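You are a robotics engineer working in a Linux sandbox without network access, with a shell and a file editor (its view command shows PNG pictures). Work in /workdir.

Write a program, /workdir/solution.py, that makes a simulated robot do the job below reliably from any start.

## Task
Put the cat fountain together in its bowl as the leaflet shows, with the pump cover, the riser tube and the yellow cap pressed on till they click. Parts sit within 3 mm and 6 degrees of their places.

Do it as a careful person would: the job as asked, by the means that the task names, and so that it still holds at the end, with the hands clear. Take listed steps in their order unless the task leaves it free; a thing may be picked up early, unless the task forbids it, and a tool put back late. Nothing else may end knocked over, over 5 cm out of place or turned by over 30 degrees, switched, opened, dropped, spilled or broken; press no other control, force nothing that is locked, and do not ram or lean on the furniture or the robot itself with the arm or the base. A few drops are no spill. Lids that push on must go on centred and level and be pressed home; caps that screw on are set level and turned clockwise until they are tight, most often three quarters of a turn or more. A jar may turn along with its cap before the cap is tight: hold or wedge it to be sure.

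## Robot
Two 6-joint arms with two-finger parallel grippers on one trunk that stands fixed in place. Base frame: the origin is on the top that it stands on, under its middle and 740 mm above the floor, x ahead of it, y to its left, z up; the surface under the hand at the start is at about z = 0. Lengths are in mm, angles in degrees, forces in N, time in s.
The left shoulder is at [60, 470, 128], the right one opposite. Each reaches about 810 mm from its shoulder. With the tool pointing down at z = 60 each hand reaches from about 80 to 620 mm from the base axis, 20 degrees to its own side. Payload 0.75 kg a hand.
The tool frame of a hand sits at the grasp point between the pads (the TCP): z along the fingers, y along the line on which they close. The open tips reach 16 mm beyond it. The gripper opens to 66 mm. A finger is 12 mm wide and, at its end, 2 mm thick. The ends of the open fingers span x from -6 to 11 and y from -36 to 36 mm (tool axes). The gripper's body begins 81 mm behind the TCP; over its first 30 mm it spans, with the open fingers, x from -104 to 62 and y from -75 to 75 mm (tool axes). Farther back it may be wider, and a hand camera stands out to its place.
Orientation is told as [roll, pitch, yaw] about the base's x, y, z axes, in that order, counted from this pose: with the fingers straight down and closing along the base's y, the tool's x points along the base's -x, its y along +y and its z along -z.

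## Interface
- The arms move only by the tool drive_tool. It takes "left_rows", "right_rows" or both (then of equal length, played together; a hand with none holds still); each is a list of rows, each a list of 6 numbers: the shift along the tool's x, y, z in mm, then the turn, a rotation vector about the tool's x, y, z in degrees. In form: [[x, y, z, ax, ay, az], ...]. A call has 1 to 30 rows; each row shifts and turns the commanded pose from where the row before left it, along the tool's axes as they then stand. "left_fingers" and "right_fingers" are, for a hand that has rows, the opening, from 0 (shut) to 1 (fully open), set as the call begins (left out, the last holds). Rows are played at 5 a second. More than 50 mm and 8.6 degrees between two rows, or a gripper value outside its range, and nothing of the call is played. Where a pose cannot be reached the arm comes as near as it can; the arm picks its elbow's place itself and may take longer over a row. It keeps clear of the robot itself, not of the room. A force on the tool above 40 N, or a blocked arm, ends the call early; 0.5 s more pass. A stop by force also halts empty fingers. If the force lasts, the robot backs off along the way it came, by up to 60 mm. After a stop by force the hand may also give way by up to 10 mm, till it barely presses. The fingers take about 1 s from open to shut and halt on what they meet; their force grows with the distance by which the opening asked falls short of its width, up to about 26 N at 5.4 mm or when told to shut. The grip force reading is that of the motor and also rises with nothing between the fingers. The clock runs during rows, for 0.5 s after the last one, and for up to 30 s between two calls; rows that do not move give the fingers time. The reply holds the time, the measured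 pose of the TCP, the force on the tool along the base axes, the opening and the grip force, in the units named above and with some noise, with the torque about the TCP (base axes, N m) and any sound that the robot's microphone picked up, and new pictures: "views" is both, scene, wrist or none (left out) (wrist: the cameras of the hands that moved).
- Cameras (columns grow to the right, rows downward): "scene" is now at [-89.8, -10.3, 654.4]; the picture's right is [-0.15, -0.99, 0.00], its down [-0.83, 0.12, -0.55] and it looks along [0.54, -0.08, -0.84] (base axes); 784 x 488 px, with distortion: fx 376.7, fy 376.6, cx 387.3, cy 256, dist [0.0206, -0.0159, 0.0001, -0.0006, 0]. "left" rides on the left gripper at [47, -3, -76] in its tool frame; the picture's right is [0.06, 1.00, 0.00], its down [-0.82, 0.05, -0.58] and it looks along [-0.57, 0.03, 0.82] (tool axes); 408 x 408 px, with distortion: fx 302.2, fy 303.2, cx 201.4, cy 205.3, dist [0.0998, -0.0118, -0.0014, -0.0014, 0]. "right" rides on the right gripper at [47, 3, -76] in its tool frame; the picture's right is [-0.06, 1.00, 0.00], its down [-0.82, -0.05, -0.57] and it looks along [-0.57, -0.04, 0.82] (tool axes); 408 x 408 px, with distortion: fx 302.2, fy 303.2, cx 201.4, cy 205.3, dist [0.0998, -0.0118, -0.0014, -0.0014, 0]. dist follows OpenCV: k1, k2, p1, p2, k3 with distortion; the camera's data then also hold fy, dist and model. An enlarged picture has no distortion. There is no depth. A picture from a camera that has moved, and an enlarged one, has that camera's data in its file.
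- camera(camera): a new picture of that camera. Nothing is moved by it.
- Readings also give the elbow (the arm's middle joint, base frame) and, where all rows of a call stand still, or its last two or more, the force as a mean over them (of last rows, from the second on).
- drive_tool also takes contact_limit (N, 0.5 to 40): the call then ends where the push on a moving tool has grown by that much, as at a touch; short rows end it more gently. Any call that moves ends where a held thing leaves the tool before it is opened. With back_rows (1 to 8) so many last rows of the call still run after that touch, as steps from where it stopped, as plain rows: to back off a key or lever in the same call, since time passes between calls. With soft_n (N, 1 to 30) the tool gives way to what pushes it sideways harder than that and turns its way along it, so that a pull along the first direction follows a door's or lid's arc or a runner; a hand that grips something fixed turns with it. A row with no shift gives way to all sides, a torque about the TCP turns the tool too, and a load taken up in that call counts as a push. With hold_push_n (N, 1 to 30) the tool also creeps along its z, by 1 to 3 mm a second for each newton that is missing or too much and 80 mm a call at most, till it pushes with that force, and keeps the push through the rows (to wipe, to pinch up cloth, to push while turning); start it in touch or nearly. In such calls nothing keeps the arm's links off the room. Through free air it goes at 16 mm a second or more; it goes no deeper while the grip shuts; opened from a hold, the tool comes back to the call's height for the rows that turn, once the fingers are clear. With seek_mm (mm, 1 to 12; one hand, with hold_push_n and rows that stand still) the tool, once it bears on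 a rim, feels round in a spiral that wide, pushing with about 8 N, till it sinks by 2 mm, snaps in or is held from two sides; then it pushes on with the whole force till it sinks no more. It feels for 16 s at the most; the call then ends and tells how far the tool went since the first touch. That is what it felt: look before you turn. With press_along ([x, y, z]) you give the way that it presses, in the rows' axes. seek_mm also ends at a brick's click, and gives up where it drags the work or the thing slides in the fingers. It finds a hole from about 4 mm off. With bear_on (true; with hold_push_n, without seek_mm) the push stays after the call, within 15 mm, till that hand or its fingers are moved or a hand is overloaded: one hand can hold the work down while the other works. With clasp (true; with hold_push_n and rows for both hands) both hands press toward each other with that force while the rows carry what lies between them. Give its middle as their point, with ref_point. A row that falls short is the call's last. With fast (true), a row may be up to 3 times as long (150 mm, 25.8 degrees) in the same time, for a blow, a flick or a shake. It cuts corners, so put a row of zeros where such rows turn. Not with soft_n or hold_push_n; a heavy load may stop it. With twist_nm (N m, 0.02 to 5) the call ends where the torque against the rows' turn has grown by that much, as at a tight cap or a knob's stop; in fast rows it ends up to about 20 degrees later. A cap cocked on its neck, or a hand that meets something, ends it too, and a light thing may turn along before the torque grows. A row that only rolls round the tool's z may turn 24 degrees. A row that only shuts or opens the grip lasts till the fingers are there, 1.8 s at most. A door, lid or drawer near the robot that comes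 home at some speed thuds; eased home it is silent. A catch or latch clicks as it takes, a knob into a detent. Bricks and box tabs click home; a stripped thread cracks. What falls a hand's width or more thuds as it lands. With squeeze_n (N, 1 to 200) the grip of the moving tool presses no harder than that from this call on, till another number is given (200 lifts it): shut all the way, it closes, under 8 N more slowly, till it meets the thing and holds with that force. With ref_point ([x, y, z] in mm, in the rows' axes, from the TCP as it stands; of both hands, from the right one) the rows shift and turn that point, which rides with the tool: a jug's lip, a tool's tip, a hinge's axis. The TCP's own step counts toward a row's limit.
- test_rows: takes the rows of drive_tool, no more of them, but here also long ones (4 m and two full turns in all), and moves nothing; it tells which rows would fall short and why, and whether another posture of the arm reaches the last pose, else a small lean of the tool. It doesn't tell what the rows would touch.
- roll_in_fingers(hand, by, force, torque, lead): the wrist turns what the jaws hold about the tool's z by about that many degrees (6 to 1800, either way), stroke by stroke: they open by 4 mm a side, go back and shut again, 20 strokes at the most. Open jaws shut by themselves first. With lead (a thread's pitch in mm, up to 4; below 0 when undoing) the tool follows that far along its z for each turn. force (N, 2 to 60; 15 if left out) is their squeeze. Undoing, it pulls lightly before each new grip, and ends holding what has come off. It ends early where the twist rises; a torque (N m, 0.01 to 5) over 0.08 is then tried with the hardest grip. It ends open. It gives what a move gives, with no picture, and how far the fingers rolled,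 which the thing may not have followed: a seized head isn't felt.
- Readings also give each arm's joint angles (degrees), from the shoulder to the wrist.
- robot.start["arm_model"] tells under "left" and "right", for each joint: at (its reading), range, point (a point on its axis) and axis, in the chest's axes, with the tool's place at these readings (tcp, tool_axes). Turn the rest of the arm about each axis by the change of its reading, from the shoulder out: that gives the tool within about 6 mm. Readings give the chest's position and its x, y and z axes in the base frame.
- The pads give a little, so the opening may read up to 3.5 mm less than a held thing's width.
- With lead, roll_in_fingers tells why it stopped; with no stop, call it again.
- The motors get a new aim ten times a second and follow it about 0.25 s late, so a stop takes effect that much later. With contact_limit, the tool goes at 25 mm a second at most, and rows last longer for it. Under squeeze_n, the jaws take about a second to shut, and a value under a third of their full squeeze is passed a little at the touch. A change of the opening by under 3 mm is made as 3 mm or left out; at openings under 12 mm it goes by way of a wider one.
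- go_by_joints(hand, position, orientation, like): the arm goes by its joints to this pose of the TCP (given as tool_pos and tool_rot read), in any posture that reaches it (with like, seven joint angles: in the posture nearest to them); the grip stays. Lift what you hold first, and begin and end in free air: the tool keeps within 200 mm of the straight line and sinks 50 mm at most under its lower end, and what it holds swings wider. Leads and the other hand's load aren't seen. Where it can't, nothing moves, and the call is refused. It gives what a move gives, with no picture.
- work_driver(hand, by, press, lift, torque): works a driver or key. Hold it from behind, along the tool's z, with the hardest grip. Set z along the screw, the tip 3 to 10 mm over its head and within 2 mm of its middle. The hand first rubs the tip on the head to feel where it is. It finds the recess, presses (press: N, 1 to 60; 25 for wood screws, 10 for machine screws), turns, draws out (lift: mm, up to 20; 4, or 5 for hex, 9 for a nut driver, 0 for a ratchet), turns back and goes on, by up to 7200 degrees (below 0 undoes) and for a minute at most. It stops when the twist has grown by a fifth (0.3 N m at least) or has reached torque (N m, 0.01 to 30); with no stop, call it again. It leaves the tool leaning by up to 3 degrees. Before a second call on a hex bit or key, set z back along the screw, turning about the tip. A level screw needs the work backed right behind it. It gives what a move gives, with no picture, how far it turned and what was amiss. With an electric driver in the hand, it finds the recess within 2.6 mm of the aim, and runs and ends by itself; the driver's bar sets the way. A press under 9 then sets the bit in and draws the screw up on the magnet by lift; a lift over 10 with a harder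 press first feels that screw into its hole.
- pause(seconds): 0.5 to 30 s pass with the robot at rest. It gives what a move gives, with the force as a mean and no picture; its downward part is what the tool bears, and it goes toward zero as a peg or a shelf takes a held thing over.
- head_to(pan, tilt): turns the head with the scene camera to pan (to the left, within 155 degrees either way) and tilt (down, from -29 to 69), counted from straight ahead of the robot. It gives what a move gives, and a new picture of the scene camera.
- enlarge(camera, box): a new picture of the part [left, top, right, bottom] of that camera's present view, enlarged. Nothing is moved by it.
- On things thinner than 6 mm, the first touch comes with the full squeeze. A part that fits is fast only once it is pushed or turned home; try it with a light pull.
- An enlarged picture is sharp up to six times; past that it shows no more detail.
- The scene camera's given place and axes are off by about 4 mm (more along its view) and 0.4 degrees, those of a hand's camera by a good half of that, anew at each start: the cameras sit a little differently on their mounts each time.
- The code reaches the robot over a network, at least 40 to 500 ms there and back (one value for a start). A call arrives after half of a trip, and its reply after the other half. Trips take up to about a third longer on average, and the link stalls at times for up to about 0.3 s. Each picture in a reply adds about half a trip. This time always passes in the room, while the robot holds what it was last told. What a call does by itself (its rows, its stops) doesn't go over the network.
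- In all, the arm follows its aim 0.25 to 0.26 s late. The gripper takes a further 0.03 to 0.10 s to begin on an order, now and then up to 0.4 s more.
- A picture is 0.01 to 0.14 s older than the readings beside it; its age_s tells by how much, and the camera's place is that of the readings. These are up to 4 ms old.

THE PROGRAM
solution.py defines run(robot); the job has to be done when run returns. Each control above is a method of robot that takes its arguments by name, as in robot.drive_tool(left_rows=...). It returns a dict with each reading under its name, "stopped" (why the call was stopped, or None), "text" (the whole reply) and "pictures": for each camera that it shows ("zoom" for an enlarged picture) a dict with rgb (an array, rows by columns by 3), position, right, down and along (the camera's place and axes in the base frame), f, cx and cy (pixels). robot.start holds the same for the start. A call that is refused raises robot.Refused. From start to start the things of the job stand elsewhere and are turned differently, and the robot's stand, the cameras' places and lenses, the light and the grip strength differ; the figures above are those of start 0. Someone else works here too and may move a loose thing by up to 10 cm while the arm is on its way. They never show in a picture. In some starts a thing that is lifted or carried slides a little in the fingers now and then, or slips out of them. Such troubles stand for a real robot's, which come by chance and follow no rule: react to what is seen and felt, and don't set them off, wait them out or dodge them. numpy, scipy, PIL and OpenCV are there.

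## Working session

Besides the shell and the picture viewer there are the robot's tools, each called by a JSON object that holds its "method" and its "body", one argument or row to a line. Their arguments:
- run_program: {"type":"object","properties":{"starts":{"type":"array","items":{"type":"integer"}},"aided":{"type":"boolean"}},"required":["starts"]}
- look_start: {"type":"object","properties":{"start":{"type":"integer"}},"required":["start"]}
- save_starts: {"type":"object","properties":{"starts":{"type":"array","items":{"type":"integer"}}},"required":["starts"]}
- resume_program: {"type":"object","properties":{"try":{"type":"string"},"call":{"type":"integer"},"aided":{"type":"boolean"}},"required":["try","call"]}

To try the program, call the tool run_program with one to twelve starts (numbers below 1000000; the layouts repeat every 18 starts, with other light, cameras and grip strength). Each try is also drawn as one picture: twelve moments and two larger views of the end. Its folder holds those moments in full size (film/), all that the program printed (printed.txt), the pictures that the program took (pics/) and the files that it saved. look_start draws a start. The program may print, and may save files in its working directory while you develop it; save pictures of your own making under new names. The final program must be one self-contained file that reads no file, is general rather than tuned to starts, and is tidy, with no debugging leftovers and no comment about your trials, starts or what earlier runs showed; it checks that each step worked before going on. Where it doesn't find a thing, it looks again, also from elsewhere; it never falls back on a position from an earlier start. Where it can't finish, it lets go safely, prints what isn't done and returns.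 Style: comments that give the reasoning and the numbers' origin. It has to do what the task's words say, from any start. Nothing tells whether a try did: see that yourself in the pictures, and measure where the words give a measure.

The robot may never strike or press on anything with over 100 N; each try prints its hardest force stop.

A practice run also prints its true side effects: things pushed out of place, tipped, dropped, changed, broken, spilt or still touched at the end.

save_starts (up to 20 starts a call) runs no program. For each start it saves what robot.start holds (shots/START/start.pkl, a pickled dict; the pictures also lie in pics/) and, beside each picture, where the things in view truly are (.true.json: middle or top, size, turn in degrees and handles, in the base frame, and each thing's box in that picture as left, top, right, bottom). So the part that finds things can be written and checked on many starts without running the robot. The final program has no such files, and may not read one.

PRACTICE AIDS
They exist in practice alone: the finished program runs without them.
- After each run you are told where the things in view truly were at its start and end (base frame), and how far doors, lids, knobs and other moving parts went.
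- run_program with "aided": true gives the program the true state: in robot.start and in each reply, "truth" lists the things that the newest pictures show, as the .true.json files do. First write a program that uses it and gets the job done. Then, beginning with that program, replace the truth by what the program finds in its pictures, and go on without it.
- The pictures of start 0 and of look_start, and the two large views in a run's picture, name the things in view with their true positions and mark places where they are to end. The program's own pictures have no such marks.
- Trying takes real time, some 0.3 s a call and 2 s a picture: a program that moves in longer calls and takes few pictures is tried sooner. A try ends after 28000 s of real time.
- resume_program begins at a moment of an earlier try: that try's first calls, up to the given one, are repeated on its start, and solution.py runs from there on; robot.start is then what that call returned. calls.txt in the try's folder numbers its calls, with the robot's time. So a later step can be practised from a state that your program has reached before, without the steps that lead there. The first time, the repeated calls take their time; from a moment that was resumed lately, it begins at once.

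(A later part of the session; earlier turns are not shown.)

```bash
cd /workdir/dev; cat m3_parts.py m4_arm.py
```

```text
# ----------------------------------------------------------------------------
# The parts. Sizes were measured on pictures of each part from above, aside and below.
# ----------------------------------------------------------------------------

def slab(outline, low, high):
    """The edges of a flat piece whose outline runs anticlockwise."""
    corners = np.array(outline, float)
    ends = list(zip(corners, np.roll(corners, -1, 0)))
    outward = [np.r_[unit((b - a)[::-1] * [1, -1]), 0] for a, b in ends]
    lines = []
    for k, ((a, b), out) in enumerate(zip(ends, outward)):
        lines += [((*a, high), (*b, high), out, UP), ((*a, low), (*b, low), out, -UP)]
        if np.cross(outward[k - 1], out)[2] > 0.7:
            lines.append(((*a, low), (*a, high), out, outward[k - 1]))
    return lines


def box(low, high):
    return slab([low[:2], (high[0], low[1]), high[:2], (low[0], high[1])], low[2], high[2])


def strokes(*points):
    """Edges on a face that looks up."""
    return [(a, b, UP, UP) for a, b in zip(points, points[1:])]


def around(lines, count):
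    return [np.array(line, float) @ yawed(360 / count * k).T for k in range(count) for line in lines]


def arc(radius, chord, count):
    """The part of a circle that lies beyond x = chord."""
    a = np.linspace(-1, 1, count) * np.arccos(chord / radius)
    return np.column_stack([np.cos(a), np.sin(a)]) * radius


FULL_SQUEEZE = 200      # this squeeze_n lifts the limit on the grip
OVERTURNED = 50         # a part tilted by more cannot be taken in the usual way


class Part:
    """A kind of part.

    period: the turn after which it looks the same (0: round). The fingers take it at grip (x, and the
    tips' height), where it is width wide, with the tool's x at one of the headings grip_turns;
    under the tips it reaches up to floor. In the fountain its underside lies at the height seat,
    having first met another part at the height lead; the fingertips cannot get lower than stop.
    push: the fingers' opening for pressing on its top, and that top's height.
    waist: the height at which it is held to stand it up again, if it can be.
    squashes: the shares of its width that it may show in the fingers.
    """

    def __init__(self, name, shape, colour, period=0, grip=None, width=0.0, grip_turns=(0,), floor=0.0, rest=0.0,
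                 seat=0.0, lead=0.0, stop=0.0, clicks=False, push=None, waist=None, squeeze=FULL_SQUEEZE, squashes=(1,)):
        self.name, self.shape, self.colour, self.period = name, shape, np.array(colour, float), period
        self.grip, self.width, self.grip_turns, self.floor = grip, width, grip_turns, floor
        self.rest, self.seat, self.lead, self.stop = rest, seat, lead, stop
        self.clicks, self.push, self.waist, self.squeeze = clicks, push, waist, squeeze
        self.held_shapes = [shape.squashed(share, grip[0]) for share in squashes] if grip else []

    def alike(self, pose):
        """The poses in which the part looks as at this one."""
        return turned(pose, range(0, 360, self.period or 15))

    def apart(self, one, other):
        """How far its middle lies apart in these two poses; a cartridge's turn counts as well."""
        spin = abs(wrap(one.yaw - other.yaw)) if self.period == 360 else 0
        return norm(one(self.shape.middle) - other(self.shape.middle)) + np.radians(spin) * self.shape.radius

    def resting(self, spot, axes):
        """The pose with these axes in which its middle is over the spot and its lowest corner at the spot's height."""
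        return Pose(spot - np.r_[axes[:2] @ self.shape.middle, (self.shape.corners @ axes[2]).min()], axes)

    def grasps(self, source, goal):
        """The tool's poses in the part's frame for bringing it from source to goal, with their costs, the best first."""
        if source.tilt > OVERTURNED:
            return [(0.3 * abs(more), self.waist_grasp((source.tilt + goal.tilt) / 2 + more, roll, (source.tilt, goal.tilt)))
                    for more in (0, 4, -4, 8, -8, 15, -15, 25, -25) for roll in (0, 180)]
        # A leaning hand presses badly: at 40 degrees it pushes as much aside as down.
        return [(0.5 * abs(lean) + 2.0 * self.clicks * max(0, abs(lean) - 15) + 0.05 * abs(wrap(angle, 90)), self.grasp(angle, lean))
                for lean in (0, 5, -5, 10, -10, 15, -15, 20, -20, 25, -25, 30, -30, 35, -35, 40) for angle in self.grip_turns]

    def grasp(self, angle, lean):
        """A grasp from above that leans about the line on which the fingers close."""
        axes = yawed(angle) @ pitched(-lean) @ TOOL_DOWN
        # A leaning tip's lower corner, up to 8.5 mm from the pad's middle, has to clear the floor.
        tips = max(self.grip[1], self.floor + 1.5 + 8.5 * np.sin(np.radians(abs(lean))))
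        depth = min(5.0, (self.shape.height - tips) / 2)
        return Pose([self.grip[0], 0, tips + depth * axes[2, 2] ** 2], axes) @ Pose([-PAD, 0, depth * -axes[2, 2] - TIP])

    def waist_grasp(self, lean, roll, tilts):
        """A grasp at any lean whose tips clear the table when the part lies at each of these tilts."""
        tool = Pose([0, 0, self.waist], pitched(-lean) @ yawed(roll) @ TOOL_DOWN) @ Pose([-PAD, 0, 6 - TIP])
        for tilt in tilts:
            up = pitched(-tilt) @ UP
            short = (self.shape.corners @ up).min() + 1.5 - (tool(finger_points(self.width)) @ up).min()
            tool = tool.shifted(up * max(short, 0))
        return tool


BOWL = Part("bowl", Shape(
    [(0, 0), (74, 0), (78, 3), (86, 72), (80, 72), (79, 44), (73, 44), (72, 14), (66, 8), (31, 8), (31, 15), (26, 15),
     (24, 12), (24, 8), (0, 8)],
    circles=[(86, 72), (80, 72), (72, 14), (66, 8), (31, 15), (26, 15)]), (-0.35, -0.62, 0.36))
PUMP = Part("pump", Shape(
    [(0, 0), (21.5, 0), (23, 1.8), (23, 18.7), (13.4, 18.7), (13.4, 21.2), (12.4, 22), (12.2, 18.8), (7.8, 18.8),
     (6.5, 17.6), (6.5, 7), (0, 7)],
    circles=[(23, 1.8), (23, 18.7), (12.3, 22), (7.8, 18.8), (6.5, 17.6)], sides=[((23, 1.8), (23, 18.7))],
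    marks=lambda r, z: r < 14),
    (-1.17, -0.13, 0.27), grip=(0, 9), width=46, floor=7, seat=7.2, lead=15, stop=15, waist=10)
IMPELLER = Part("impeller", Shape(
    [(0, 0), (5, 0), (6, 1.2), (6, 12.6), (3.8, 12.6), (3.8, 22), (0, 22)],
    circles=[(6, 1.2), (6, 12.6), (3.8, 22)], sides=[((6, 1.2), (6, 12.6))],
    lines=around(box((3.8, -0.95, 12.6), (10.4, 0.95, 21.5)), 4),
    blocks=[((-10.4, -0.95, 12.6), (10.4, 0.95, 21.5)), ((-0.95, -10.4, 12.6), (0.95, 10.4, 21.5))]),
    (0.09, -0.10, 0.24), 90, grip=(0, 10), width=21, seat=14.5, lead=27, stop=30)
COVER = Part("pump cover", Shape(
    [(14.6, 0), (23, 0), (23, 13), (22, 14), (4.7, 14), (4.7, 21.5), (3.4, 24), (0, 24), (0, 11), (13.6, 11), (13.6, 1)],
    circles=[(14.6, 0), (13.6, 11), (23, 0), (23, 13), (22, 14), (4.7, 14), (3.4, 24)],
    sides=[((23, 0), (23, 13)), ((4.7, 14), (4.7, 21.5))], marks=lambda r, z: r < 15),
    (-0.08, -0.15, 0.32), grip=(0, 2.5), width=46, seat=26.4, lead=31, stop=26, clicks=True, push=(24, 14), waist=8)
# The foam is taken by its wall: gripped across it bears too little force to go on straight.
SLEEVE = Part("foam sleeve", Shape(
    [(25, 0), (29.5, 0), (29.5, 26), (23.75, 26), (23.75, 2)],
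    circles=[(29.5, 0), (29.5, 26), (23.75, 26), (23.75, 2)], sides=[((29.5, 0), (29.5, 26))]),
    (-0.41, -0.38, 0.65), grip=(26.6, 18), width=5.75, grip_turns=(90, 270), seat=15, lead=40.4, stop=40.4,
    squeeze=5, squashes=np.arange(0.7, 1.0, 0.025))
RISER = Part("riser tube", Shape(
    [(5.9, 0), (7.3, 0), (7.3, 74), (6.2, 76), (5, 76), (5, 1)],
    circles=[(7.3, 0), (7.3, 74), (5, 76)], sides=[((7.3, 0), (7.3, 74))]),
    (0.25, -0.10, 0.27), grip=(0, 50), width=14.6, rest=12, seat=40.4, lead=50.4, clicks=True, waist=50)
CARRIER = Part("filter carrier", Shape(
    [(10, 0), (77.5, 0), (79, 1.5), (79, 16), (76.5, 16), (76.5, 2.5), (14, 2.5), (14, 22), (8, 22), (8, 2)],
    circles=[(79, 1.5), (79, 16), (76.5, 16), (76.5, 2.5), (14, 22), (7.9, 22)], sides=[((14, 2.5), (14, 22))],
    lines=around(box((14, -1.6, 2.5), (76.5, 1.6, 12.4)), 2), blocks=[((-76.5, -1.6, 2.5), (76.5, 1.6, 12.4))],
    marks=lambda r, z: (r > 15) & (r < 76)),
    (0.25, -0.13, 0.31), 180, grip=(0, 6), width=28, grip_turns=(0, 20, -20, 40, -40), floor=2.5,
    seat=44, lead=116.4)
TAB = ((41.2, -12.7, 8), (48.8, 12.7, 18.9))
CARTRIDGE = Part("filter cartridge", Shape(
    [], lines=slab(np.vstack([arc(73.5, 3, 19), arc(17, 3, 7)[::-1]]), 0, 7.7) + box(*TAB), blocks=[TAB],
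    marks=lambda r, z: z > 7.9),
    (-0.33, -0.14, 0.30), 360, grip=(45, 9.8), width=8, grip_turns=(90, 270), floor=8, seat=46.7, lead=66)
DISH = Part("drinking dish", Shape(
    [(10, 2), (77, 0), (79, 6), (85, 6), (85, 7.2), (14, 7.5), (14, 22), (8, 22), (8, 4)],
    circles=[(85, 7.2), (76.7, 7.2), (14, 22), (7.9, 22)], sides=[((14, 9), (14, 22))],
    lines=around(strokes((55, -1.5, 7.6), (69, -1.5, 7.2)) + strokes((55, 1.5, 7.6), (69, 1.5, 7.2)), 12),
    marks=lambda r, z: r < 70),
    (-0.27, -0.18, 0.26), 30, grip=(0, 10.5), width=28, grip_turns=(0, 15), floor=8.5, seat=66, lead=116.4)
PETAL = [(12, 4.7, 5.1), (19.6, 8.3, 4.3), (22.9, 7.7, 4), (26.6, 3.4, 3.6)]
FLOWER = Part("flower", Shape(
    [(10, 0), (12, 0), (12, 18), (8, 18), (8, 2)], circles=[(12, 18), (8, 18)], sides=[((12, 6), (12, 18))],
    lines=around(strokes(*PETAL, (27.7, 0, 3.5), *[(x, -y, z) for x, y, z in PETAL[::-1]]), 6),
    marks=lambda r, z: r < 12.1),
    (-0.05, 0.24, 0.42), 60, grip=(0, 7), width=24, grip_turns=(0, 15, 30, 45), floor=5.2, seat=88, lead=116.4)
CAP = Part("yellow cap", Shape(
    [(8.5, 0), (11.5, 0), (11.5, 12), (8, 15.5), (0, 15.5), (0, 8), (7.4, 8), (7.4, 1)],
    circles=[(8.5, 0), (7.4, 8), (11.5, 0), (11.5, 12), (8, 15.5)], sides=[((11.5, 0), (11.5, 12))]),
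    (-0.18, -0.02, -1.07), grip=(0, 2), width=23, seat=108.3, lead=116.4, stop=106, clicks=True, push=(0, 15.5), waist=7)
# The leaflet's board leans back by 30 degrees from its front edge.
LEAFLET = Part("leaflet", Shape(
    [], lines=strokes((0, -210, 3), (153, -210, 265), (153, 210, 265), (0, 210, 3), (0, -210, 3))), (0.14, -0.11, 0.26), 360)
# The bowl's rim alone, which stays in sight whatever is in the bowl.
RIM = Shape([(0, 0), (74, 0), (86, 72), (0, 71)], circles=[(86, 72), (80, 72)])


# ----------------------------------------------------------------------------
# The arms
# ----------------------------------------------------------------------------

# Link lengths, from arm_model with all joints turned back to zero.
ELBOW = np.array([59.55, 0.0, 300.0])
FOREARM, HAND = 300.0, 199.8
OPEN = 66.0             # full opening of the fingers
TIP = 16.0              # the tips reach this far beyond the TCP
PAD = 2.5               # middle of the pads along the tool's x: the tips span x from -6 to 11
SIGHT = unit(np.array([-0.57, 0.0, 0.82]))      # the hand camera's line of sight in the tool's axes
# Rough masses (kg) along the upper arm, forearm and hand; only the sag that they give is used.
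UPPER_MASS, FORE_MASSES, HAND_MASS = (0.79, 0.7), ((0.32, 0.35), (0.41, 0.85)), (0.67, 0.475)
# Measured by moving each joint to and fro: it rests SAG degrees per N m of weight beyond its
# command, and friction holds it STICK degrees short (at the shoulder more under load).
SAG = np.array([0.0, 0.172, 0.155, 0.0, 0.0, 0.0])
STICK = np.array([0.26, 0.07, 0.45, 0.1, 0.08, 0.22])
STICK_LOADED = np.array([0.0, 0.095, 0.0, 0.0, 0.0, 0.0])
STIFFNESS = np.array([43.0, 265.0, 227.0, 10.0, 37.0, 10.0])        # N m a radian, from pushing on the table


class Trouble(Exception):
    """A step did not go as it should."""


class Arm:
    """One arm. Poses are true ones: the joint readings' offsets are taken out once they are known."""

    def __init__(self, rig, hand):
        self.rig, self.hand = rig, hand
        model = rig.reply["arm_model"][hand]
        self.shoulder = np.add(rig.reply["chest position"], model["point"][1]).round()
        self.side = 1 if hand == "right" else -1
        self.offsets = np.zeros(6)          # true joint angles less their readings
        self.command, self.command_known = self.read_pose(rig.reply), False
        self.q = self.solve(self.command)   # joint readings
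        self.mounts = []                    # the camera in the tool's frame, as told
        self.mount_error = np.zeros(6)
        self.calibrated = False
        self.width = OPEN
        self.take(rig.reply)

    # Kinematics

    def chain(self, q):
        """The tool's pose for these joint angles, and each joint's axis and place."""
        waist = yawed(self.side * q[0])
        upper = waist @ pitched(q[1])
        fore = upper @ pitched(q[2])
        rolled = fore @ yawed(self.side * q[3])
        hand = rolled @ pitched(q[4])
        elbow = self.shoulder + upper @ ELBOW
        wrist = elbow + fore[:, 2] * FOREARM
        axes = np.array([self.side * UP, waist[:, 1], waist[:, 1], self.side * fore[:, 2], rolled[:, 1], self.side * hand[:, 2]])
        places = np.array([self.shoulder, self.shoulder, elbow, wrist, wrist, wrist])
        return Pose(wrist + hand[:, 2] * HAND, hand @ yawed(self.side * q[5])), axes, places

    def solve(self, pose):
        """Joint angles for a pose of the tool, elbow up. Beyond reach the arm is just stretched."""
        wrist = pose.p - HAND * pose.R[:, 2] - self.shoulder
        upper, crank = norm(ELBOW), np.arctan2(ELBOW[0], ELBOW[2])
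        bend = np.arccos(np.clip((wrist @ wrist - upper ** 2 - FOREARM ** 2) / (2 * upper * FOREARM), -1, 1))
        lift = (np.arctan2(norm(wrist[:2]), wrist[2]) - crank
                - np.arctan2(FOREARM * np.sin(bend), upper + FOREARM * np.cos(bend)))
        waist, lift, bend = heading(wrist), np.degrees(lift), np.degrees(bend + crank)
        m = (yawed(waist) @ pitched(lift + bend)).T @ pose.R
        roll, pitch, spin = np.degrees([np.arctan2(m[1, 2], m[0, 2]), np.arccos(np.clip(m[2, 2], -1, 1)),
                                        np.arctan2(m[2, 1], -m[2, 0])])
        return np.array([self.side * waist, lift, bend, self.side * roll, pitch, self.side * spin])

    def ease(self, pose):
        """Degrees that the tightest joint has to spare at this pose.

        The limits lie a little inside the joints' ranges, and keep the elbow and wrist from
        getting straight, where small moves of the tool take large ones of the joints.
        """
        q = self.solve(pose)
        return float(np.minimum(q - [-150, -95, 30, -80, 15, -165], [150, 65, 172, 80, 120, 165] - q).min())

    def lever(self, q, point):
        """Millimetres that the point moves for a degree of each joint (3 by 6)."""
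        _, axes, places = self.chain(q)
        return np.radians(np.cross(axes, point - places)).T

    def aim(self, q, way):
        """The command under which the joints come to rest at q, each moving its way (-1 to 1)."""
        tool, axes, (_, shoulder, elbow, wrist, _, _) = self.chain(q)
        beyond = [(m, elbow + (wrist - elbow) * at) for m, at in FORE_MASSES]
        beyond.append((HAND_MASS[0], wrist + (tool.p - wrist) * HAND_MASS[1]))
        upper = (UPPER_MASS[0], shoulder + (elbow - shoulder) * UPPER_MASS[1])
        load = np.zeros(6)
        for j, place, masses in ((1, shoulder, beyond + [upper]), (2, elbow, beyond)):
            load[j] = sum(m * axes[j] @ np.cross(at - place, -9.81e-3 * UP) for m, at in masses)
        return q - SAG * load + way * (STICK + STICK_LOADED * np.abs(load))

    # Readings

    def read_pose(self, reply):
        axes = Rotation.from_euler("xyz", reply[self.hand + "_tool_rot"], degrees=True).as_matrix()
        return Pose(reply[self.hand + "_tool_pos"], axes @ TOOL_DOWN)

    def take(self, reply):
        pose = self.read_pose(reply)
        self.q = self.solve(pose)
        self.width = reply[self.hand + "_gripper_width"]
        self.force = np.array(reply[self.hand + "_wrist_force"])
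        if self.hand in reply.get("pictures", {}):
            self.mounts.append(pose.inv() @ camera_pose(reply["pictures"][self.hand]))

    @property
    def pose(self):
        return self.chain(self.q + self.offsets)[0]

    @property
    def told_mount(self):
        return Pose(np.mean([m.p for m in self.mounts], 0), Rotation.from_matrix([m.R for m in self.mounts]).mean().as_matrix())

    @property
    def mount(self):
        return self.told_mount.nudged(self.mount_error)

    def pieces(self):
        """Points that span the motor behind the shoulder, the upper arm, the forearm and the hand."""
        tool, _, (_, shoulder, elbow, wrist, _, _) = self.chain(self.q + self.offsets)
        cube = np.array([(x, y, z) for x in (-45, 45) for y in (-45, 45) for z in (-45, 45)])
        links = [np.vstack([a + cube, b + cube]) for a, b in ((shoulder - [130, 0, 80], shoulder), (shoulder, elbow), (elbow, wrist))]
        return links + [tool(np.vstack([hand_points(OPEN), finger_points(OPEN)]))]

    def view(self, picture):
        """The hand camera's picture, at its true pose and with the fingers marked as hidden."""
        view = View(picture)
        self.q = view.joints = self.solve(view.pose @ self.told_mount.inv())
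        view.tool = self.pose
        view.pose = view.tool @ self.mount
        # A finger's outline (x, z, thickness) as this camera shows it, a little enlarged.
        outline = [(-1.5, 16.5, 2.5), (10, 16.5, 2.5), (-12, -46, 20), (21, -32, 16), (36, -60, 22)]
        for side in (-1, 1):
            corners = [(x, side * (self.width / 2 + y), z) for x, z, thick in outline for y in (0, thick)]
            view.hide(view.tool(corners), view.f * (0.016 if self.calibrated else 0.06))
        return view

    def look(self, points=None, margin=10.0):
        """A picture, enlarged to these points and margin mm around them."""
        if points is None:
            return self.view(self.rig.robot.camera(camera=self.hand)["pictures"][self.hand])
        return self.view(self.rig.enlarged(self.hand, self.pose @ self.mount, points, margin))

    # Moves

    def play(self, commands, width=None, **options):
        """Sends the arm through these joint commands, one to a row."""
        rows = []
        for q in commands:
            goal = self.chain(q)[0]
            step = goal.minus(self.command)
            pieces = int(max(norm(step[:3]) / 48, norm(step[3:]) / 8.3)) + 1      # a row's limits
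            for _ in range(pieces):
                back = self.command.R.T
                rows.append(np.r_[back @ step[:3], back @ step[3:]] / pieces)
                self.command = self.command.nudged(step / pieces)
        if width is not None:
            options[self.hand + "_fingers"] = float(np.clip(width / OPEN, 0, 1))
        views = options.pop("views", "none")
        for k in range(0, len(rows), 30):
            options[self.hand + "_rows"] = [row.tolist() for row in rows[k:k + 30]]
            reply = self.rig.call("drive_tool", views=views if k + 30 >= len(rows) else "none", **options)
            if reply["stopped"]:
                self.command, self.command_known = self.chain(self.aim(self.q, 0.0))[0], False
                raise Trouble(f"the {self.hand} arm was stopped: {reply['stopped']}")
        return reply

    def follow(self, path, **options):
        """Leads the joints through the readings in path, each commanded ahead by its friction."""
        path = np.array([self.q] + list(path))
        way, commands = np.zeros(6), []
        for k in range(1, len(path)):
            change = path[min(k + 1, len(path) - 1)] - path[k - 1]
            way = np.where(np.abs(change) > 0.03, np.sign(change), way)
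            commands.append(self.aim(path[k], way))
        # Two rows to catch up. Then the commands go to the middle of the friction's band, where
        # the joints do not creep.
        return self.play(commands + commands[-1:] * 2 + [self.aim(path[-1], 0.0)], **options)

    def move(self, *goals, speed=150.0, **options):
        """Straight lines through the goals, gently started and ended."""
        poses = [self.pose, *goals]
        steps = [b.minus(a) for a, b in zip(poses, goals)]
        spins = np.diff([self.solve(pose)[5] for pose in poses])
        times = np.cumsum([0.0] + [max(norm(step[:3]) / speed, max(norm(step[3:]), abs(spin)) / 28.0, 1e-3)
                                   for step, spin in zip(steps, spins)])
        shares = np.linspace(0, 1, int(times[-1] * 5 * 1.3) + 2)[1:]
        path = []
        for at in np.interp(shares - 0.3 * np.sin(2 * np.pi * shares) / (2 * np.pi), times / times[-1], range(len(poses))):
            k = min(int(at), len(steps) - 1)
            path.append(self.solve(poses[k].nudged(steps[k] * (at - k))) - self.offsets)
        return self.follow(path, **options)

    def jump(self, goal):
        """Goes there by the joints. Rows count from the command, which only this makes known."""
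        q = self.aim(self.solve(goal) - self.offsets, 0.0)
        command = self.chain(q)[0]
        angles = Rotation.from_matrix(command.R @ TOOL_DOWN).as_euler("xyz", degrees=True)
        self.rig.call("go_by_joints", hand=self.hand, position=command.p.tolist(), orientation=angles.tolist(),
                      like=np.insert(q, 2, 0.0).tolist())
        self.command, self.command_known = command, True

    def admits(self, *goals):
        """Whether the robot lets the arm go through these poses, which it does not near its own body."""
        rows, last = [], self.command
        for goal in goals:
            goal = self.chain(self.aim(self.solve(goal) - self.offsets, 0.0))[0]
            step = goal.minus(last)
            rows.append(np.r_[last.R.T @ step[:3], last.R.T @ step[3:]].tolist())
            last = goal
        return "fall short" not in self.rig.robot.test_rows(**{self.hand + "_rows": rows})["text"]

    def line_up(self, point, goal, within=0.4):
        """Turns the wrist till a dip of the shoulder will take a point (tool frame) to goal.

        Waist and elbow move in jerks of a millimetre or two, so they are left standing. The wrist
        follows small commands with some scatter, so it may need a few goes. Returns the miss.
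        """
        command, extra = self.solve(self.command), np.zeros(2)
        for attempt in range(13):
            lever = self.lever(self.q + self.offsets, self.pose(point))[:, [1, 3, 4]]
            step = np.linalg.solve(lever, goal - self.pose(point))[1:]
            miss = step * np.linalg.norm(lever[:, 1:], axis=0)
            off = np.abs(miss) > within + 0.03 * attempt
            if not off.any() or attempt == 12:
                return norm(miss)
            before = self.q[3:5]
            command[3:5] = np.where(off, before + step + np.sign(step) * (0.06 + extra), before)
            self.play([command] * 2)
            extra = np.where(off & (np.abs(self.q[3:5] - before) < 0.07), extra + 0.06, 0.0)

    def dip(self, depth):
        """Lowers the tool by the shoulder alone, so that it stays lined up."""
        command, q = self.solve(self.command), self.q.copy()
        rate = self.lever(q + self.offsets, self.pose.p)[2, 1]
        commands = []
        for share in (0.0, 0.35, 0.7, 1.0, 1.0):
            command[1] = self.aim(q - np.eye(6)[1] * share * depth / rate, 1.0)[1]
            commands.append(command.copy())
        return self.play(commands)

    def press(self, point, force):
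        """Bears straight down on a point with about this force, and lets up again."""
        q = self.q.copy()
        torque = -np.degrees(self.lever(q + self.offsets, point)[2]) * force / 1000
        rest = self.aim(q, 0.0)
        push = self.aim(q, np.clip(torque, -1, 1)) - rest + np.degrees(torque / STIFFNESS)
        reply = self.play([rest + push * share for share in (0.25, 0.45, 0.6, 0.75, 0.9, 1, 1, 1)])
        note("press", force, np.array(reply[self.hand + "_mean force"]))
        self.play([self.aim(self.q, 0.0) + push * share for share in (0.6, 0.3, 0.0)])

    def fingers(self, width, **options):
        """Sets the opening, and waits for the fingers: they take about 1 s for the whole way."""
        self.play([self.solve(self.command)] * 5, width=width, **options)

    def facing(self, point, lean=0.0, roll=0.0):
        """Tool axes at point: the tips lean away from the shoulder; roll 0 has the camera on its side."""
        return yawed(heading(point - self.shoulder)) @ pitched(-lean) @ yawed(roll) @ TOOL_DOWN


class Rig:
    """The robot, with its latest readings."""

    def __init__(self, robot):
        self.robot, self.reply = robot, robot.start
        self.lenses = {name: (p["f"], np.array([p["cx"], p["cy"]]), np.array(p["rgb"].shape[1::-1]))
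                       for name, p in robot.start["pictures"].items()}
        self.arms = [Arm(self, "right"), Arm(self, "left")]
        self.snaps = 0          # how many clicks the microphone has picked up

    def call(self, name, **arguments):
        self.reply = getattr(self.robot, name)(**arguments)
        for arm in self.arms:
            arm.take(self.reply)
        self.snaps += "snap" in str(self.reply.get("heard"))
        if self.reply.get("heard"): note("heard", self.reply["heard"])
        return self.reply

    def enlarged(self, camera, pose, points, margin):
        f, centre, size = self.lenses[camera]
        d = pose.inv()(np.reshape(points, (-1, 3)))
        uv = centre + f * d[:, :2] / np.maximum(d[:, 2:], 20.0)
        low, high = np.clip(uv.min(0), 0, size), np.clip(uv.max(0), 0, size)
        # The box has the picture's shape, and is enlarged six times at most.
        part = np.clip(((high - low + 2 * margin * f / max(d[:, 2].mean(), 20.0)) / size).max(), 1 / 6, 1.0)
        corner = np.clip((low + high - size * part) / 2, 0, size * (1 - part))
        box = np.r_[corner, corner + size * part].round().astype(int).tolist()
        return self.robot.enlarge(camera=camera, box=box)["pictures"]["zoom"]
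```

```bash
cd /workdir/dev; cat m5_plan.py m6_cal.py m7_survey.py
```

```text
# ----------------------------------------------------------------------------
# Planning
# ----------------------------------------------------------------------------

class Thing:
    """A part and where it is."""

    def __init__(self, part, pose):
        self.part, self.pose = part, pose

    @property
    def solid(self):
        return self.part.shape, self.pose


# The trunk and the arms' bases, each with its foot: x, y, radius and height.
ROBOT_BODY = ((0, 0, 50, 12), (0, 0, 28, 500), (60, 470, 92, 60), (60, 470, 42, 170), (60, -470, 92, 60), (60, -470, 42, 170))


class Relief:
    """A map of how high things reach over the table, each grown sideways by 8 mm."""
    CELL, CORNER = 4.0, np.array([-300.0, -900.0])

    def __init__(self, things, least=0.0):
        self.heights = np.full((300, 450), least, np.float32)
        for x, y, radius, top in ROBOT_BODY:
            self.cover(ring(radius) + [x, y, 0], top)
        for thing in things:
            pose = thing.pose
            if thing.part is BOWL:
                for a, b in zip(ring(83), np.roll(ring(83), 1, 0)):
                    self.cover(pose([a * 0.96, b * 0.96, b * 1.04, a * 1.04]), BOWL.shape.height)
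                self.cover(pose(ring(80)), 15)
            elif thing.part is LEAFLET:
                for x in range(0, 190, 10):
                    self.cover(pose([(x, -210, 0), (x, 210, 0), (x + 10, 210, 0), (x + 10, -210, 0)]), min(1.73 * (x + 10), 265))
            else:
                corners = pose(thing.part.shape.corners)
                self.cover(corners, corners[:, 2].max())
        self.heights = cv2.dilate(self.heights, cv2.getStructuringElement(cv2.MORPH_ELLIPSE, (5, 5)))

    def cells(self, points):
        return np.clip(np.round((points[..., :2] - self.CORNER) / self.CELL).astype(np.int32), 0, np.array(self.heights.shape) - 1)

    def cover(self, points, top):
        layer = np.zeros_like(self.heights)
        cv2.fillConvexPoly(layer, cv2.convexHull(self.cells(points)[:, ::-1].astype(np.int32)), float(top))
        np.maximum(self.heights, layer, out=self.heights)

    def under(self, points):
        i, j = np.moveaxis(self.cells(points), -1, 0)
        return self.heights[i, j]

    def clearance(self, points):
        return float((points[:, 2] - self.under(points)).min())


def ring(radius):
    a = np.radians(np.arange(0, 360, 15))
    return radius * np.column_stack([np.cos(a), np.sin(a), 0 * a])


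def finger_points(width):
    return np.array([(x, side * (width / 2 + y), z) for side in (-1, 1)
                     for xs, y, z in (((-6, 11), 2, TIP), ((-9, 16), 11, -12)) for x in xs])


def hand_points(width):
    """Points on the hand above the fingers' ends: their roots, the camera, the body and the wrist."""
    roots = [(x, side * (width / 2 + 22), -48) for x in (-14, 10, 34) for side in (-1, 1)]
    camera = [(x, y, -60) for x in (33, 62) for y in (-20, 0, 20)]
    body = [(x, y, -81) for x in np.linspace(-104, 62, 9) for y in np.linspace(-75, 75, 8)]
    wrist = [(x, y, z) for x in (-60, 60) for y in (-40, 0, 40) for z in (-140, -200)]
    return np.array(roots + camera + body + wrist)


def underside(shape):
    """Points over a part's underside, close enough that the riser cannot pass between them."""
    hull = cv2.convexHull(shape.corners[:, :2].astype(np.float32))
    grid = np.arange(-80.0, 81.0, 16.0)
    return np.vstack([shape.corners] + [(x, y, 0) for x in grid for y in grid if cv2.pointPolygonTest(hull, (x, y), False) > 0])


def travel(arm, goal, things, load=np.zeros((0, 3)), **options):
    """Takes the hand and its load (points in the tool's frame) to goal, over or round the things."""
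    if not arm.command_known:
        arm.move(arm.pose.raised(30), speed=60)
        arm.jump(arm.pose)
    # Someone may have moved a low part, so all of the table counts as 28 mm high, as the holder's peg is.
    relief = Relief(things, 28.0)
    points = np.vstack([hand_points(arm.width), finger_points(arm.width), load])
    start = arm.pose
    ends = np.array([arm.solve(start), arm.solve(goal)])
    outs = np.array([start.p, goal.p]) - arm.shoulder
    polar = np.array([(norm(out[:2]), heading(out), out[2]) for out in outs])
    shares = np.linspace(0, 1, int(max(norm(goal.p - start.p) / 14, np.abs(ends[1] - ends[0]).max() / 5)) + 3)
    routes = []
    # The hand swings round its shoulder; drawn in or pushed out on the way it may get by lower.
    for bulge in (0, -60, 60, -120, -200):
        poses = []
        for share in shares:
            radius, azimuth, height = polar[0] + (polar[1] - polar[0]) * share
            place = arm.shoulder + yawed(azimuth) @ [radius + bulge * np.sin(np.pi * share), 0, height]
            poses.append(Pose(place, arm.chain(ends[0] + (ends[1] - ends[0]) * share)[0].R))
        needs = np.array([max(0.0, 12.0 - relief.clearance(pose(points))) for pose in poses])
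        # The hand is up two poses (about 25 mm) ahead of each obstacle, and climbs 20 mm a pose.
        apart = np.abs(np.arange(len(poses))[:, None] - np.arange(len(poses)))
        lifts = np.maximum((needs - 20.0 * np.maximum(apart - 2, 0)).max(1), 0.0)
        poses = [pose.raised(lift) for pose, lift in zip(poses, lifts)]
        routes.append((lifts.max() + 0.3 * abs(bulge) + 100.0 * max(0.0, -min(arm.ease(pose) for pose in poses)), poses, lifts))
        if routes[-1][0] < 18:
            break
    _, poses, lifts = min(routes, key=lambda route: route[0])
    if lifts[0] > 3:
        arm.move(poses[0], speed=100)
    if lifts[-1] > 3:
        arm.move(*poses[1:])
        return arm.move(goal, speed=80, **options)
    return arm.move(*poses[1:], **options)


def home(arm):
    """In front of its shoulder the hand is out of the scene camera's way."""
    return Pose(arm.shoulder + [240, 0, 110], TOOL_DOWN)


def park(arm, things):
    if norm(arm.pose.p - home(arm).p) > 30:
        travel(arm, home(arm), things)


class Plan:
    """A transfer: arm takes the part at source with its tool at grasp (part's frame), and sets it at goal."""

    def __init__(self, cost, arm, grasp, source, goal, opening):
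        self.cost, self.arm, self.grasp, self.source, self.goal, self.opening = cost, arm, grasp, source, goal, opening


def awkwardness(arm, tool, rise, relief, points):
    """How ill a pose of the tool suits the arm, which also has to reach rise mm above it."""
    above = tool.raised(rise)
    if norm(above.p - HAND * above.R[:, 2] - arm.shoulder) > 2 * FOREARM or arm.ease(above) < 1 or arm.ease(tool) < 1:
        return np.inf
    room = relief.clearance(tool(points))
    if room < 3:
        return np.inf
    q = arm.solve(tool)
    # A camera tells distance worst. If it looks from aside, that error is sideways, where it matters.
    oblique = np.degrees(np.arccos(-tool.R[2] @ SIGHT))
    # A nearly straight elbow steers badly; a rolled wrist only costs time.
    return (0.5 * max(0.0, 55 - arm.solve(above)[2]) + 0.6 * max(0.0, 15 - room) + max(0.0, oblique - 45)
            + 0.15 * abs(q[3]) + 0.04 * abs(q[5]))


def crowding(part, tool, relief):
    """A cost for how near the open fingers come to other things, and the best opening.

    The relief is 8 mm wider than the things, so a low cost means little room, not yet a touch.
    """
    options = []
    for cost, spare in ((0, 22), (6, 9)):
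        opening = min(part.width + spare, OPEN)
        points = tool(np.vstack([finger_points(opening), finger_points(part.width) * [0.3, 1, 1]]))
        overlap = np.maximum(relief.under(points) - points[:, 2] - 8, 0).sum()
        options.append((cost + 0.5 * overlap if overlap < 120 and points[:, 2].min() > -4 else np.inf, opening))
    return min(options)


def transfers(arms, part, sources, goals, rise, relief):
    """The ways to bring the part from any source to any goal, coming down from rise mm above; the best first."""
    closed, opened = hand_points(part.width + 12), hand_points(min(part.width + 22, OPEN))
    plans = []
    for slant, grasp in part.grasps(sources[0], goals[0]):
        if len(plans) > 40 and slant > min(plan.cost for plan in plans) + 8:
            break
        for arm in arms:
            last, goal = min(((awkwardness(arm, goal @ grasp, rise, relief, closed), goal) for goal in goals), key=lambda c: c[0])
            for source in sources if last < np.inf else ():
                first = awkwardness(arm, source @ grasp, 70, relief, opened)
                crowd, opening = crowding(part, source @ grasp, relief) if first < np.inf else (np.inf, 0)
                if crowd < np.inf:
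                    plans.append(Plan(slant + 0.5 * first + crowd + last, arm, grasp, source, goal, opening))
    return sorted(plans, key=lambda plan: plan.cost)


# ----------------------------------------------------------------------------
# Calibration
# ----------------------------------------------------------------------------

def adjust(arms, sightings, rough):
    """Fits joint offsets and camera mounts so that all sightings show one level bowl on the table.

    A sighting is (arm, joint readings, the bowl in the camera's frame). Returns the bowl's place
    and each sighting's miss in mm.
    """
    middle = BOWL.shape.middle
    mounts = {arm: arm.told_mount for arm in arms}

    def misses(x):
        out = []
        for arm, q, seen in sightings:
            own = x[3 + 12 * arms.index(arm):][:12]
            bowl = arm.chain(q + own[:6])[0] @ mounts[arm].nudged(own[6:]) @ seen
            # A sighting is good to about 0.2 mm and 0.1 degrees.
            out.append(np.r_[(bowl(middle) - middle - x[:3]) / 0.2, np.degrees(bowl.R[:2, 2]) / 0.1])
        return np.array(out)

    # What the robot's description allows: some degrees at the joints, some mm at the cameras.
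    start = np.r_[rough, np.zeros(12 * len(arms))]
    allowed = np.r_[6, 6, 0.3, np.tile([2, 1, 1, 3, 3, 3, 3, 2, 4, 0.3, 0.3, 0.3], len(arms))]
    x = least_squares(lambda x: np.r_[misses(x).ravel(), (x - start) / allowed], start, loss="soft_l1", x_scale=allowed).x
    for k, arm in enumerate(arms):
        arm.offsets, arm.mount_error = x[3 + 12 * k:9 + 12 * k], x[9 + 12 * k:15 + 12 * k]
    return x[:3], 0.2 * np.linalg.norm(misses(x)[:, :3], axis=1)


def sight_bowl(arm, view, place, sure):
    """The bowl near place, in a picture of a hand whose pose is as yet unsure by some degrees."""
    along = unit(place - view.pose.p)
    tilts, depths = ((0,), (-4, 0, 4)) if sure else ((-5, -2.5, 0, 2.5, 5), (-12, -6, 0, 6, 12))
    middle = BOWL.shape.middle
    guesses = [Pose(place + middle + along * d, turn([a, b, 0])) @ Pose(-middle) for a in tilts for b in tilts for d in depths]
    return locate(view, BOWL.shape, guesses, 15 if sure else 35, spread_of(10, 10, 3, 0.1), level=False, tries=6)


# Lean, sideways lean, roll and distance from the bowl for the calibration's pictures: the leans
# tell the camera's height on the hand, the rolls its place across, the distances the elbow's offset.
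CALIBRATION_VIEWS = [(5, 0, 0, 230), (20, 10, 25, 190), (0, 10, 70, 210), (-8, 0, 30, 170),
                     (22, -8, 0, 260), (0, -10, -70, 210), (18, -10, -35, 180), (-8, 0, 0, 180)]


def viewpoint(arm, place, relief, lean, sideways, roll, distance):
    """A pose from which the hand's camera looks at place, leaning more where the arm needs it."""
    for more in range(0, 40, 3):
        axes = turn(unit((place - arm.shoulder) * [1, 1, 0]) * sideways) @ arm.facing(place, lean + more, roll)
        camera = Pose(R=axes) @ arm.mount
        pose = Pose(place + UP * 40 - camera.p - camera.R[:, 2] * distance, axes)
        pose.p[2] = max(pose.p[2], 135.0)
        if arm.ease(pose) > 3 and relief.clearance(pose(hand_points(OPEN))) > 35:
            return pose
    return None


def calibrate(rig, place, things):
    """Calibrates both arms on the bowl, which stands near place. Returns its true place."""
    sightings, relief = [], Relief(things)
    for arm in rig.arms:
        for spec in CALIBRATION_VIEWS:
            pose = viewpoint(arm, place, relief, *spec)
            if pose is None:
                continue
            view = arm.view(travel(arm, pose, things, views="wrist")["pictures"][arm.hand])
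            fit = sight_bowl(arm, view, place, arm.calibrated)
            if fit.share > 0.55:
                sightings.append((arm, view.joints, view.pose.inv() @ fit.pose))
                place, misses = adjust(rig.arms, sightings, place)
                arm.calibrated = sum(s[0] is arm for s in sightings) >= 4
        park(arm, things)
        if not arm.calibrated or np.sort(misses)[-2] > 1.5:
            raise Trouble(f"the {arm.hand} hand's pictures of the bowl do not agree")
    note("cal", place, round(misses.max(), 1), len(misses), *[a.offsets for a in rig.arms])
    return place


# ----------------------------------------------------------------------------
# Finding the things on the table
# ----------------------------------------------------------------------------

class Head:
    """The scene camera. Its tilt of 55 degrees shows all of the table that the hands reach."""

    def __init__(self, rig):
        self.rig, self.told, self.error = rig, None, np.zeros(3)

    def look(self, points=None, margin=10.0):
        if points is None:
            view = View(self.rig.call("head_to", pan=0, tilt=55)["pictures"]["scene"])
            self.told = view.pose
        else:
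            view = View(self.rig.enlarged("scene", self.told.shifted(self.error), points, margin))
        view.pose = view.pose.shifted(self.error)
        return view


def table_grid(step):
    """Points over the part of the table that the hands can reach, and a little more."""
    return np.stack(np.meshgrid(np.arange(-60, 780, step), np.arange(-660, 661, step), [0.0], indexing="ij"), -1)[:, :, 0]


def tones(view):
    """Brightness, redness and blueness of each pixel, as logarithms of its ratio to the table's wood."""
    logs = np.log(view.image + 4.0)
    tone = np.dstack([logs.mean(2), logs[..., 0] - logs[..., 1], np.maximum(logs[..., 2] - logs[..., 1], -1.4)])
    uv = view.project(table_grid(8.0))
    seen = view.sample(uv[view.open_at(uv)], tone)
    # Wood is reddish and low in blue under any of the cameras' colour casts.
    wood = seen[(seen[:, 1] > 0.02) & (np.abs(seen[:, 2] + 0.35) < 0.2)]
    return tone - np.median(wood if len(wood) else seen, 0)


def likeness(view, off, unknown):
    """From 1 for pixels whose tone is well within its tolerance (off < 1) to 0."""
    like = (1 / (1 + (off ** 2).sum(2) ** 2)).astype(np.float32)
    like[view.hidden > 0] = like[[0, -1]] = like[:, [0, -1]] = unknown
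    return like


def likely_places(view, tone, part):
    """Poses at which the part's outline is filled with its colour and has wood round it, the best first."""
    # Shade changes brightness far more than hue; wood looks paler where it is lit more.
    own = likeness(view, (tone - part.colour) / (0.4 * np.abs(part.colour) + [0.35, 0.06, 0.06]), 0.0)
    wood = likeness(view, (tone - tone[..., :1].clip(-0.1, 0.3) * [0, -0.2, 0.35]) / [0.7, 0.13, 0.14], 0.4)
    own, shape = own * (1 - wood), part.shape
    grid = table_grid(np.clip(shape.radius / 6, 3, 10))
    rests = [pose @ Pose(-shape.middle * [1, 1, 0])
             for pose in turned(Pose(UP * part.rest), range(0, 360, 20) if part is CARTRIDGE else [0])]
    # Spots a little within the outline: each lies a fifth of the way from one corner to another.
    pairs = np.random.default_rng(0).choice(shape.corners, (2, 60))
    spots = 0.8 * pairs[0] + 0.2 * pairs[1]
    merits = []
    for rest in rests:
        corners = rest(shape.corners)
        inner = np.mean([view.sample(view.project(grid + spot), own) for spot in rest(spots)], 0)
        outline = []
        for way in ring(1.0)[::2]:
            # The outline is made by the part's foot on the near side and by its top on the far side.
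            near, far = (corners[np.argmax(corners @ (way + UP * slant))] for slant in (-0.5, 0.5))
            outline.append(grid + 9 * way + np.where(((grid - view.pose.p) @ way > 0)[..., None], far, near))
        outline = [a + (b - a) * share for a, b in zip(outline, np.roll(outline, 1, 0))
                   for share in np.linspace(0, 1, int(np.abs(b - a).mean() / 12) + 1, endpoint=False)]
        merits.append(inner * np.mean([view.sample(view.project(spot), wood) for spot in outline], 0) ** 2)
    best, merit = np.argmax(merits, 0), np.max(merits, 0)
    peaks = np.argwhere((merit == cv2.dilate(merit, np.ones((9, 9), np.uint8))) & (merit > 0.05))
    peaks = peaks[np.argsort(-merit[tuple(peaks.T)])]
    return [rests[best[i, j]].shifted(grid[i, j]) for i, j in peaks]


def confirm(eye, part, place, known):
    """The fit of the part near place in an enlarged picture."""
    shape = part.shape
    view = eye.look(place(shape.corners), 15 + shape.radius)
    # Steps of turn move the part's rim by about 4 mm.
    step = max(4.0, 230 / shape.radius)
    angles = np.arange(-40, 41, step) if part is CARTRIDGE else np.arange(0, part.period or 1, step)
    guesses = [pose.raised(up) @ Pose(-shape.middle) for pose in turned(place @ Pose(shape.middle), angles) for up in (-4, 0, 4)]
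    others = [thing.solid for thing in known if thing.part is BOWL]
    return locate(view, shape, guesses, 10 + 0.15 * shape.radius, spread_of(5, 3, 0.3, 5 if part.period else 0.01), others, tries=8)


def find_leaflet(view, bowl):
    """The leaflet stands somewhere behind the bowl and faces the robot."""
    guesses = [Pose(bowl.pose.p + [x, y, 0], yawed(angle))
               for x in range(110, 300, 30) for y in range(-150, 151, 60) for angle in range(-15, 16, 3)]
    fit = locate(view, LEAFLET.shape, guesses, 35, spread_of(20, 2, 0.5, 4), [bowl.solid], tries=12)
    note("leaflet", fit, fit.pose.p, round(fit.pose.yaw))
    return [Thing(LEAFLET, fit.pose.upright())] if fit.share > 0.25 else []


def hide_robot(view, arms):
    for x, y, radius, top in ROBOT_BODY:
        # Above 80 mm the trunk leans back, out of the pictures.
        view.hide(np.vstack([ring(radius), ring(radius) + UP * min(top, 80)]) + [x, y, 0], 2)
    for arm in arms:
        for piece in arm.pieces():
            view.hide(piece, 2)


def search(eye, wanted, known):
    """The wanted parts that a camera shows among the known things."""
    view = eye.look()
    hide_robot(view, [arm for arm in eye.rig.arms if arm is not eye])
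    tone, found = tones(view), []
    # A large part has room for a small one of its colour, so the large ones are taken out first.
    for part in sorted(wanted, key=lambda part: -part.shape.radius):
        for thing in known + found:
            view.hide(thing.pose(thing.part.shape.corners), 2)
        for place in likely_places(view, tone, part)[:3]:
            fit = confirm(eye, part, place, known + found)
            note("confirm", part.name, fit, fit.pose.p, round(fit.pose.yaw))
            if fit.share > 0.4:
                found.append(Thing(part, fit.pose.upright()))
                if part is BOWL:
                    found += find_leaflet(view, found[-1])
                break
    return found
```

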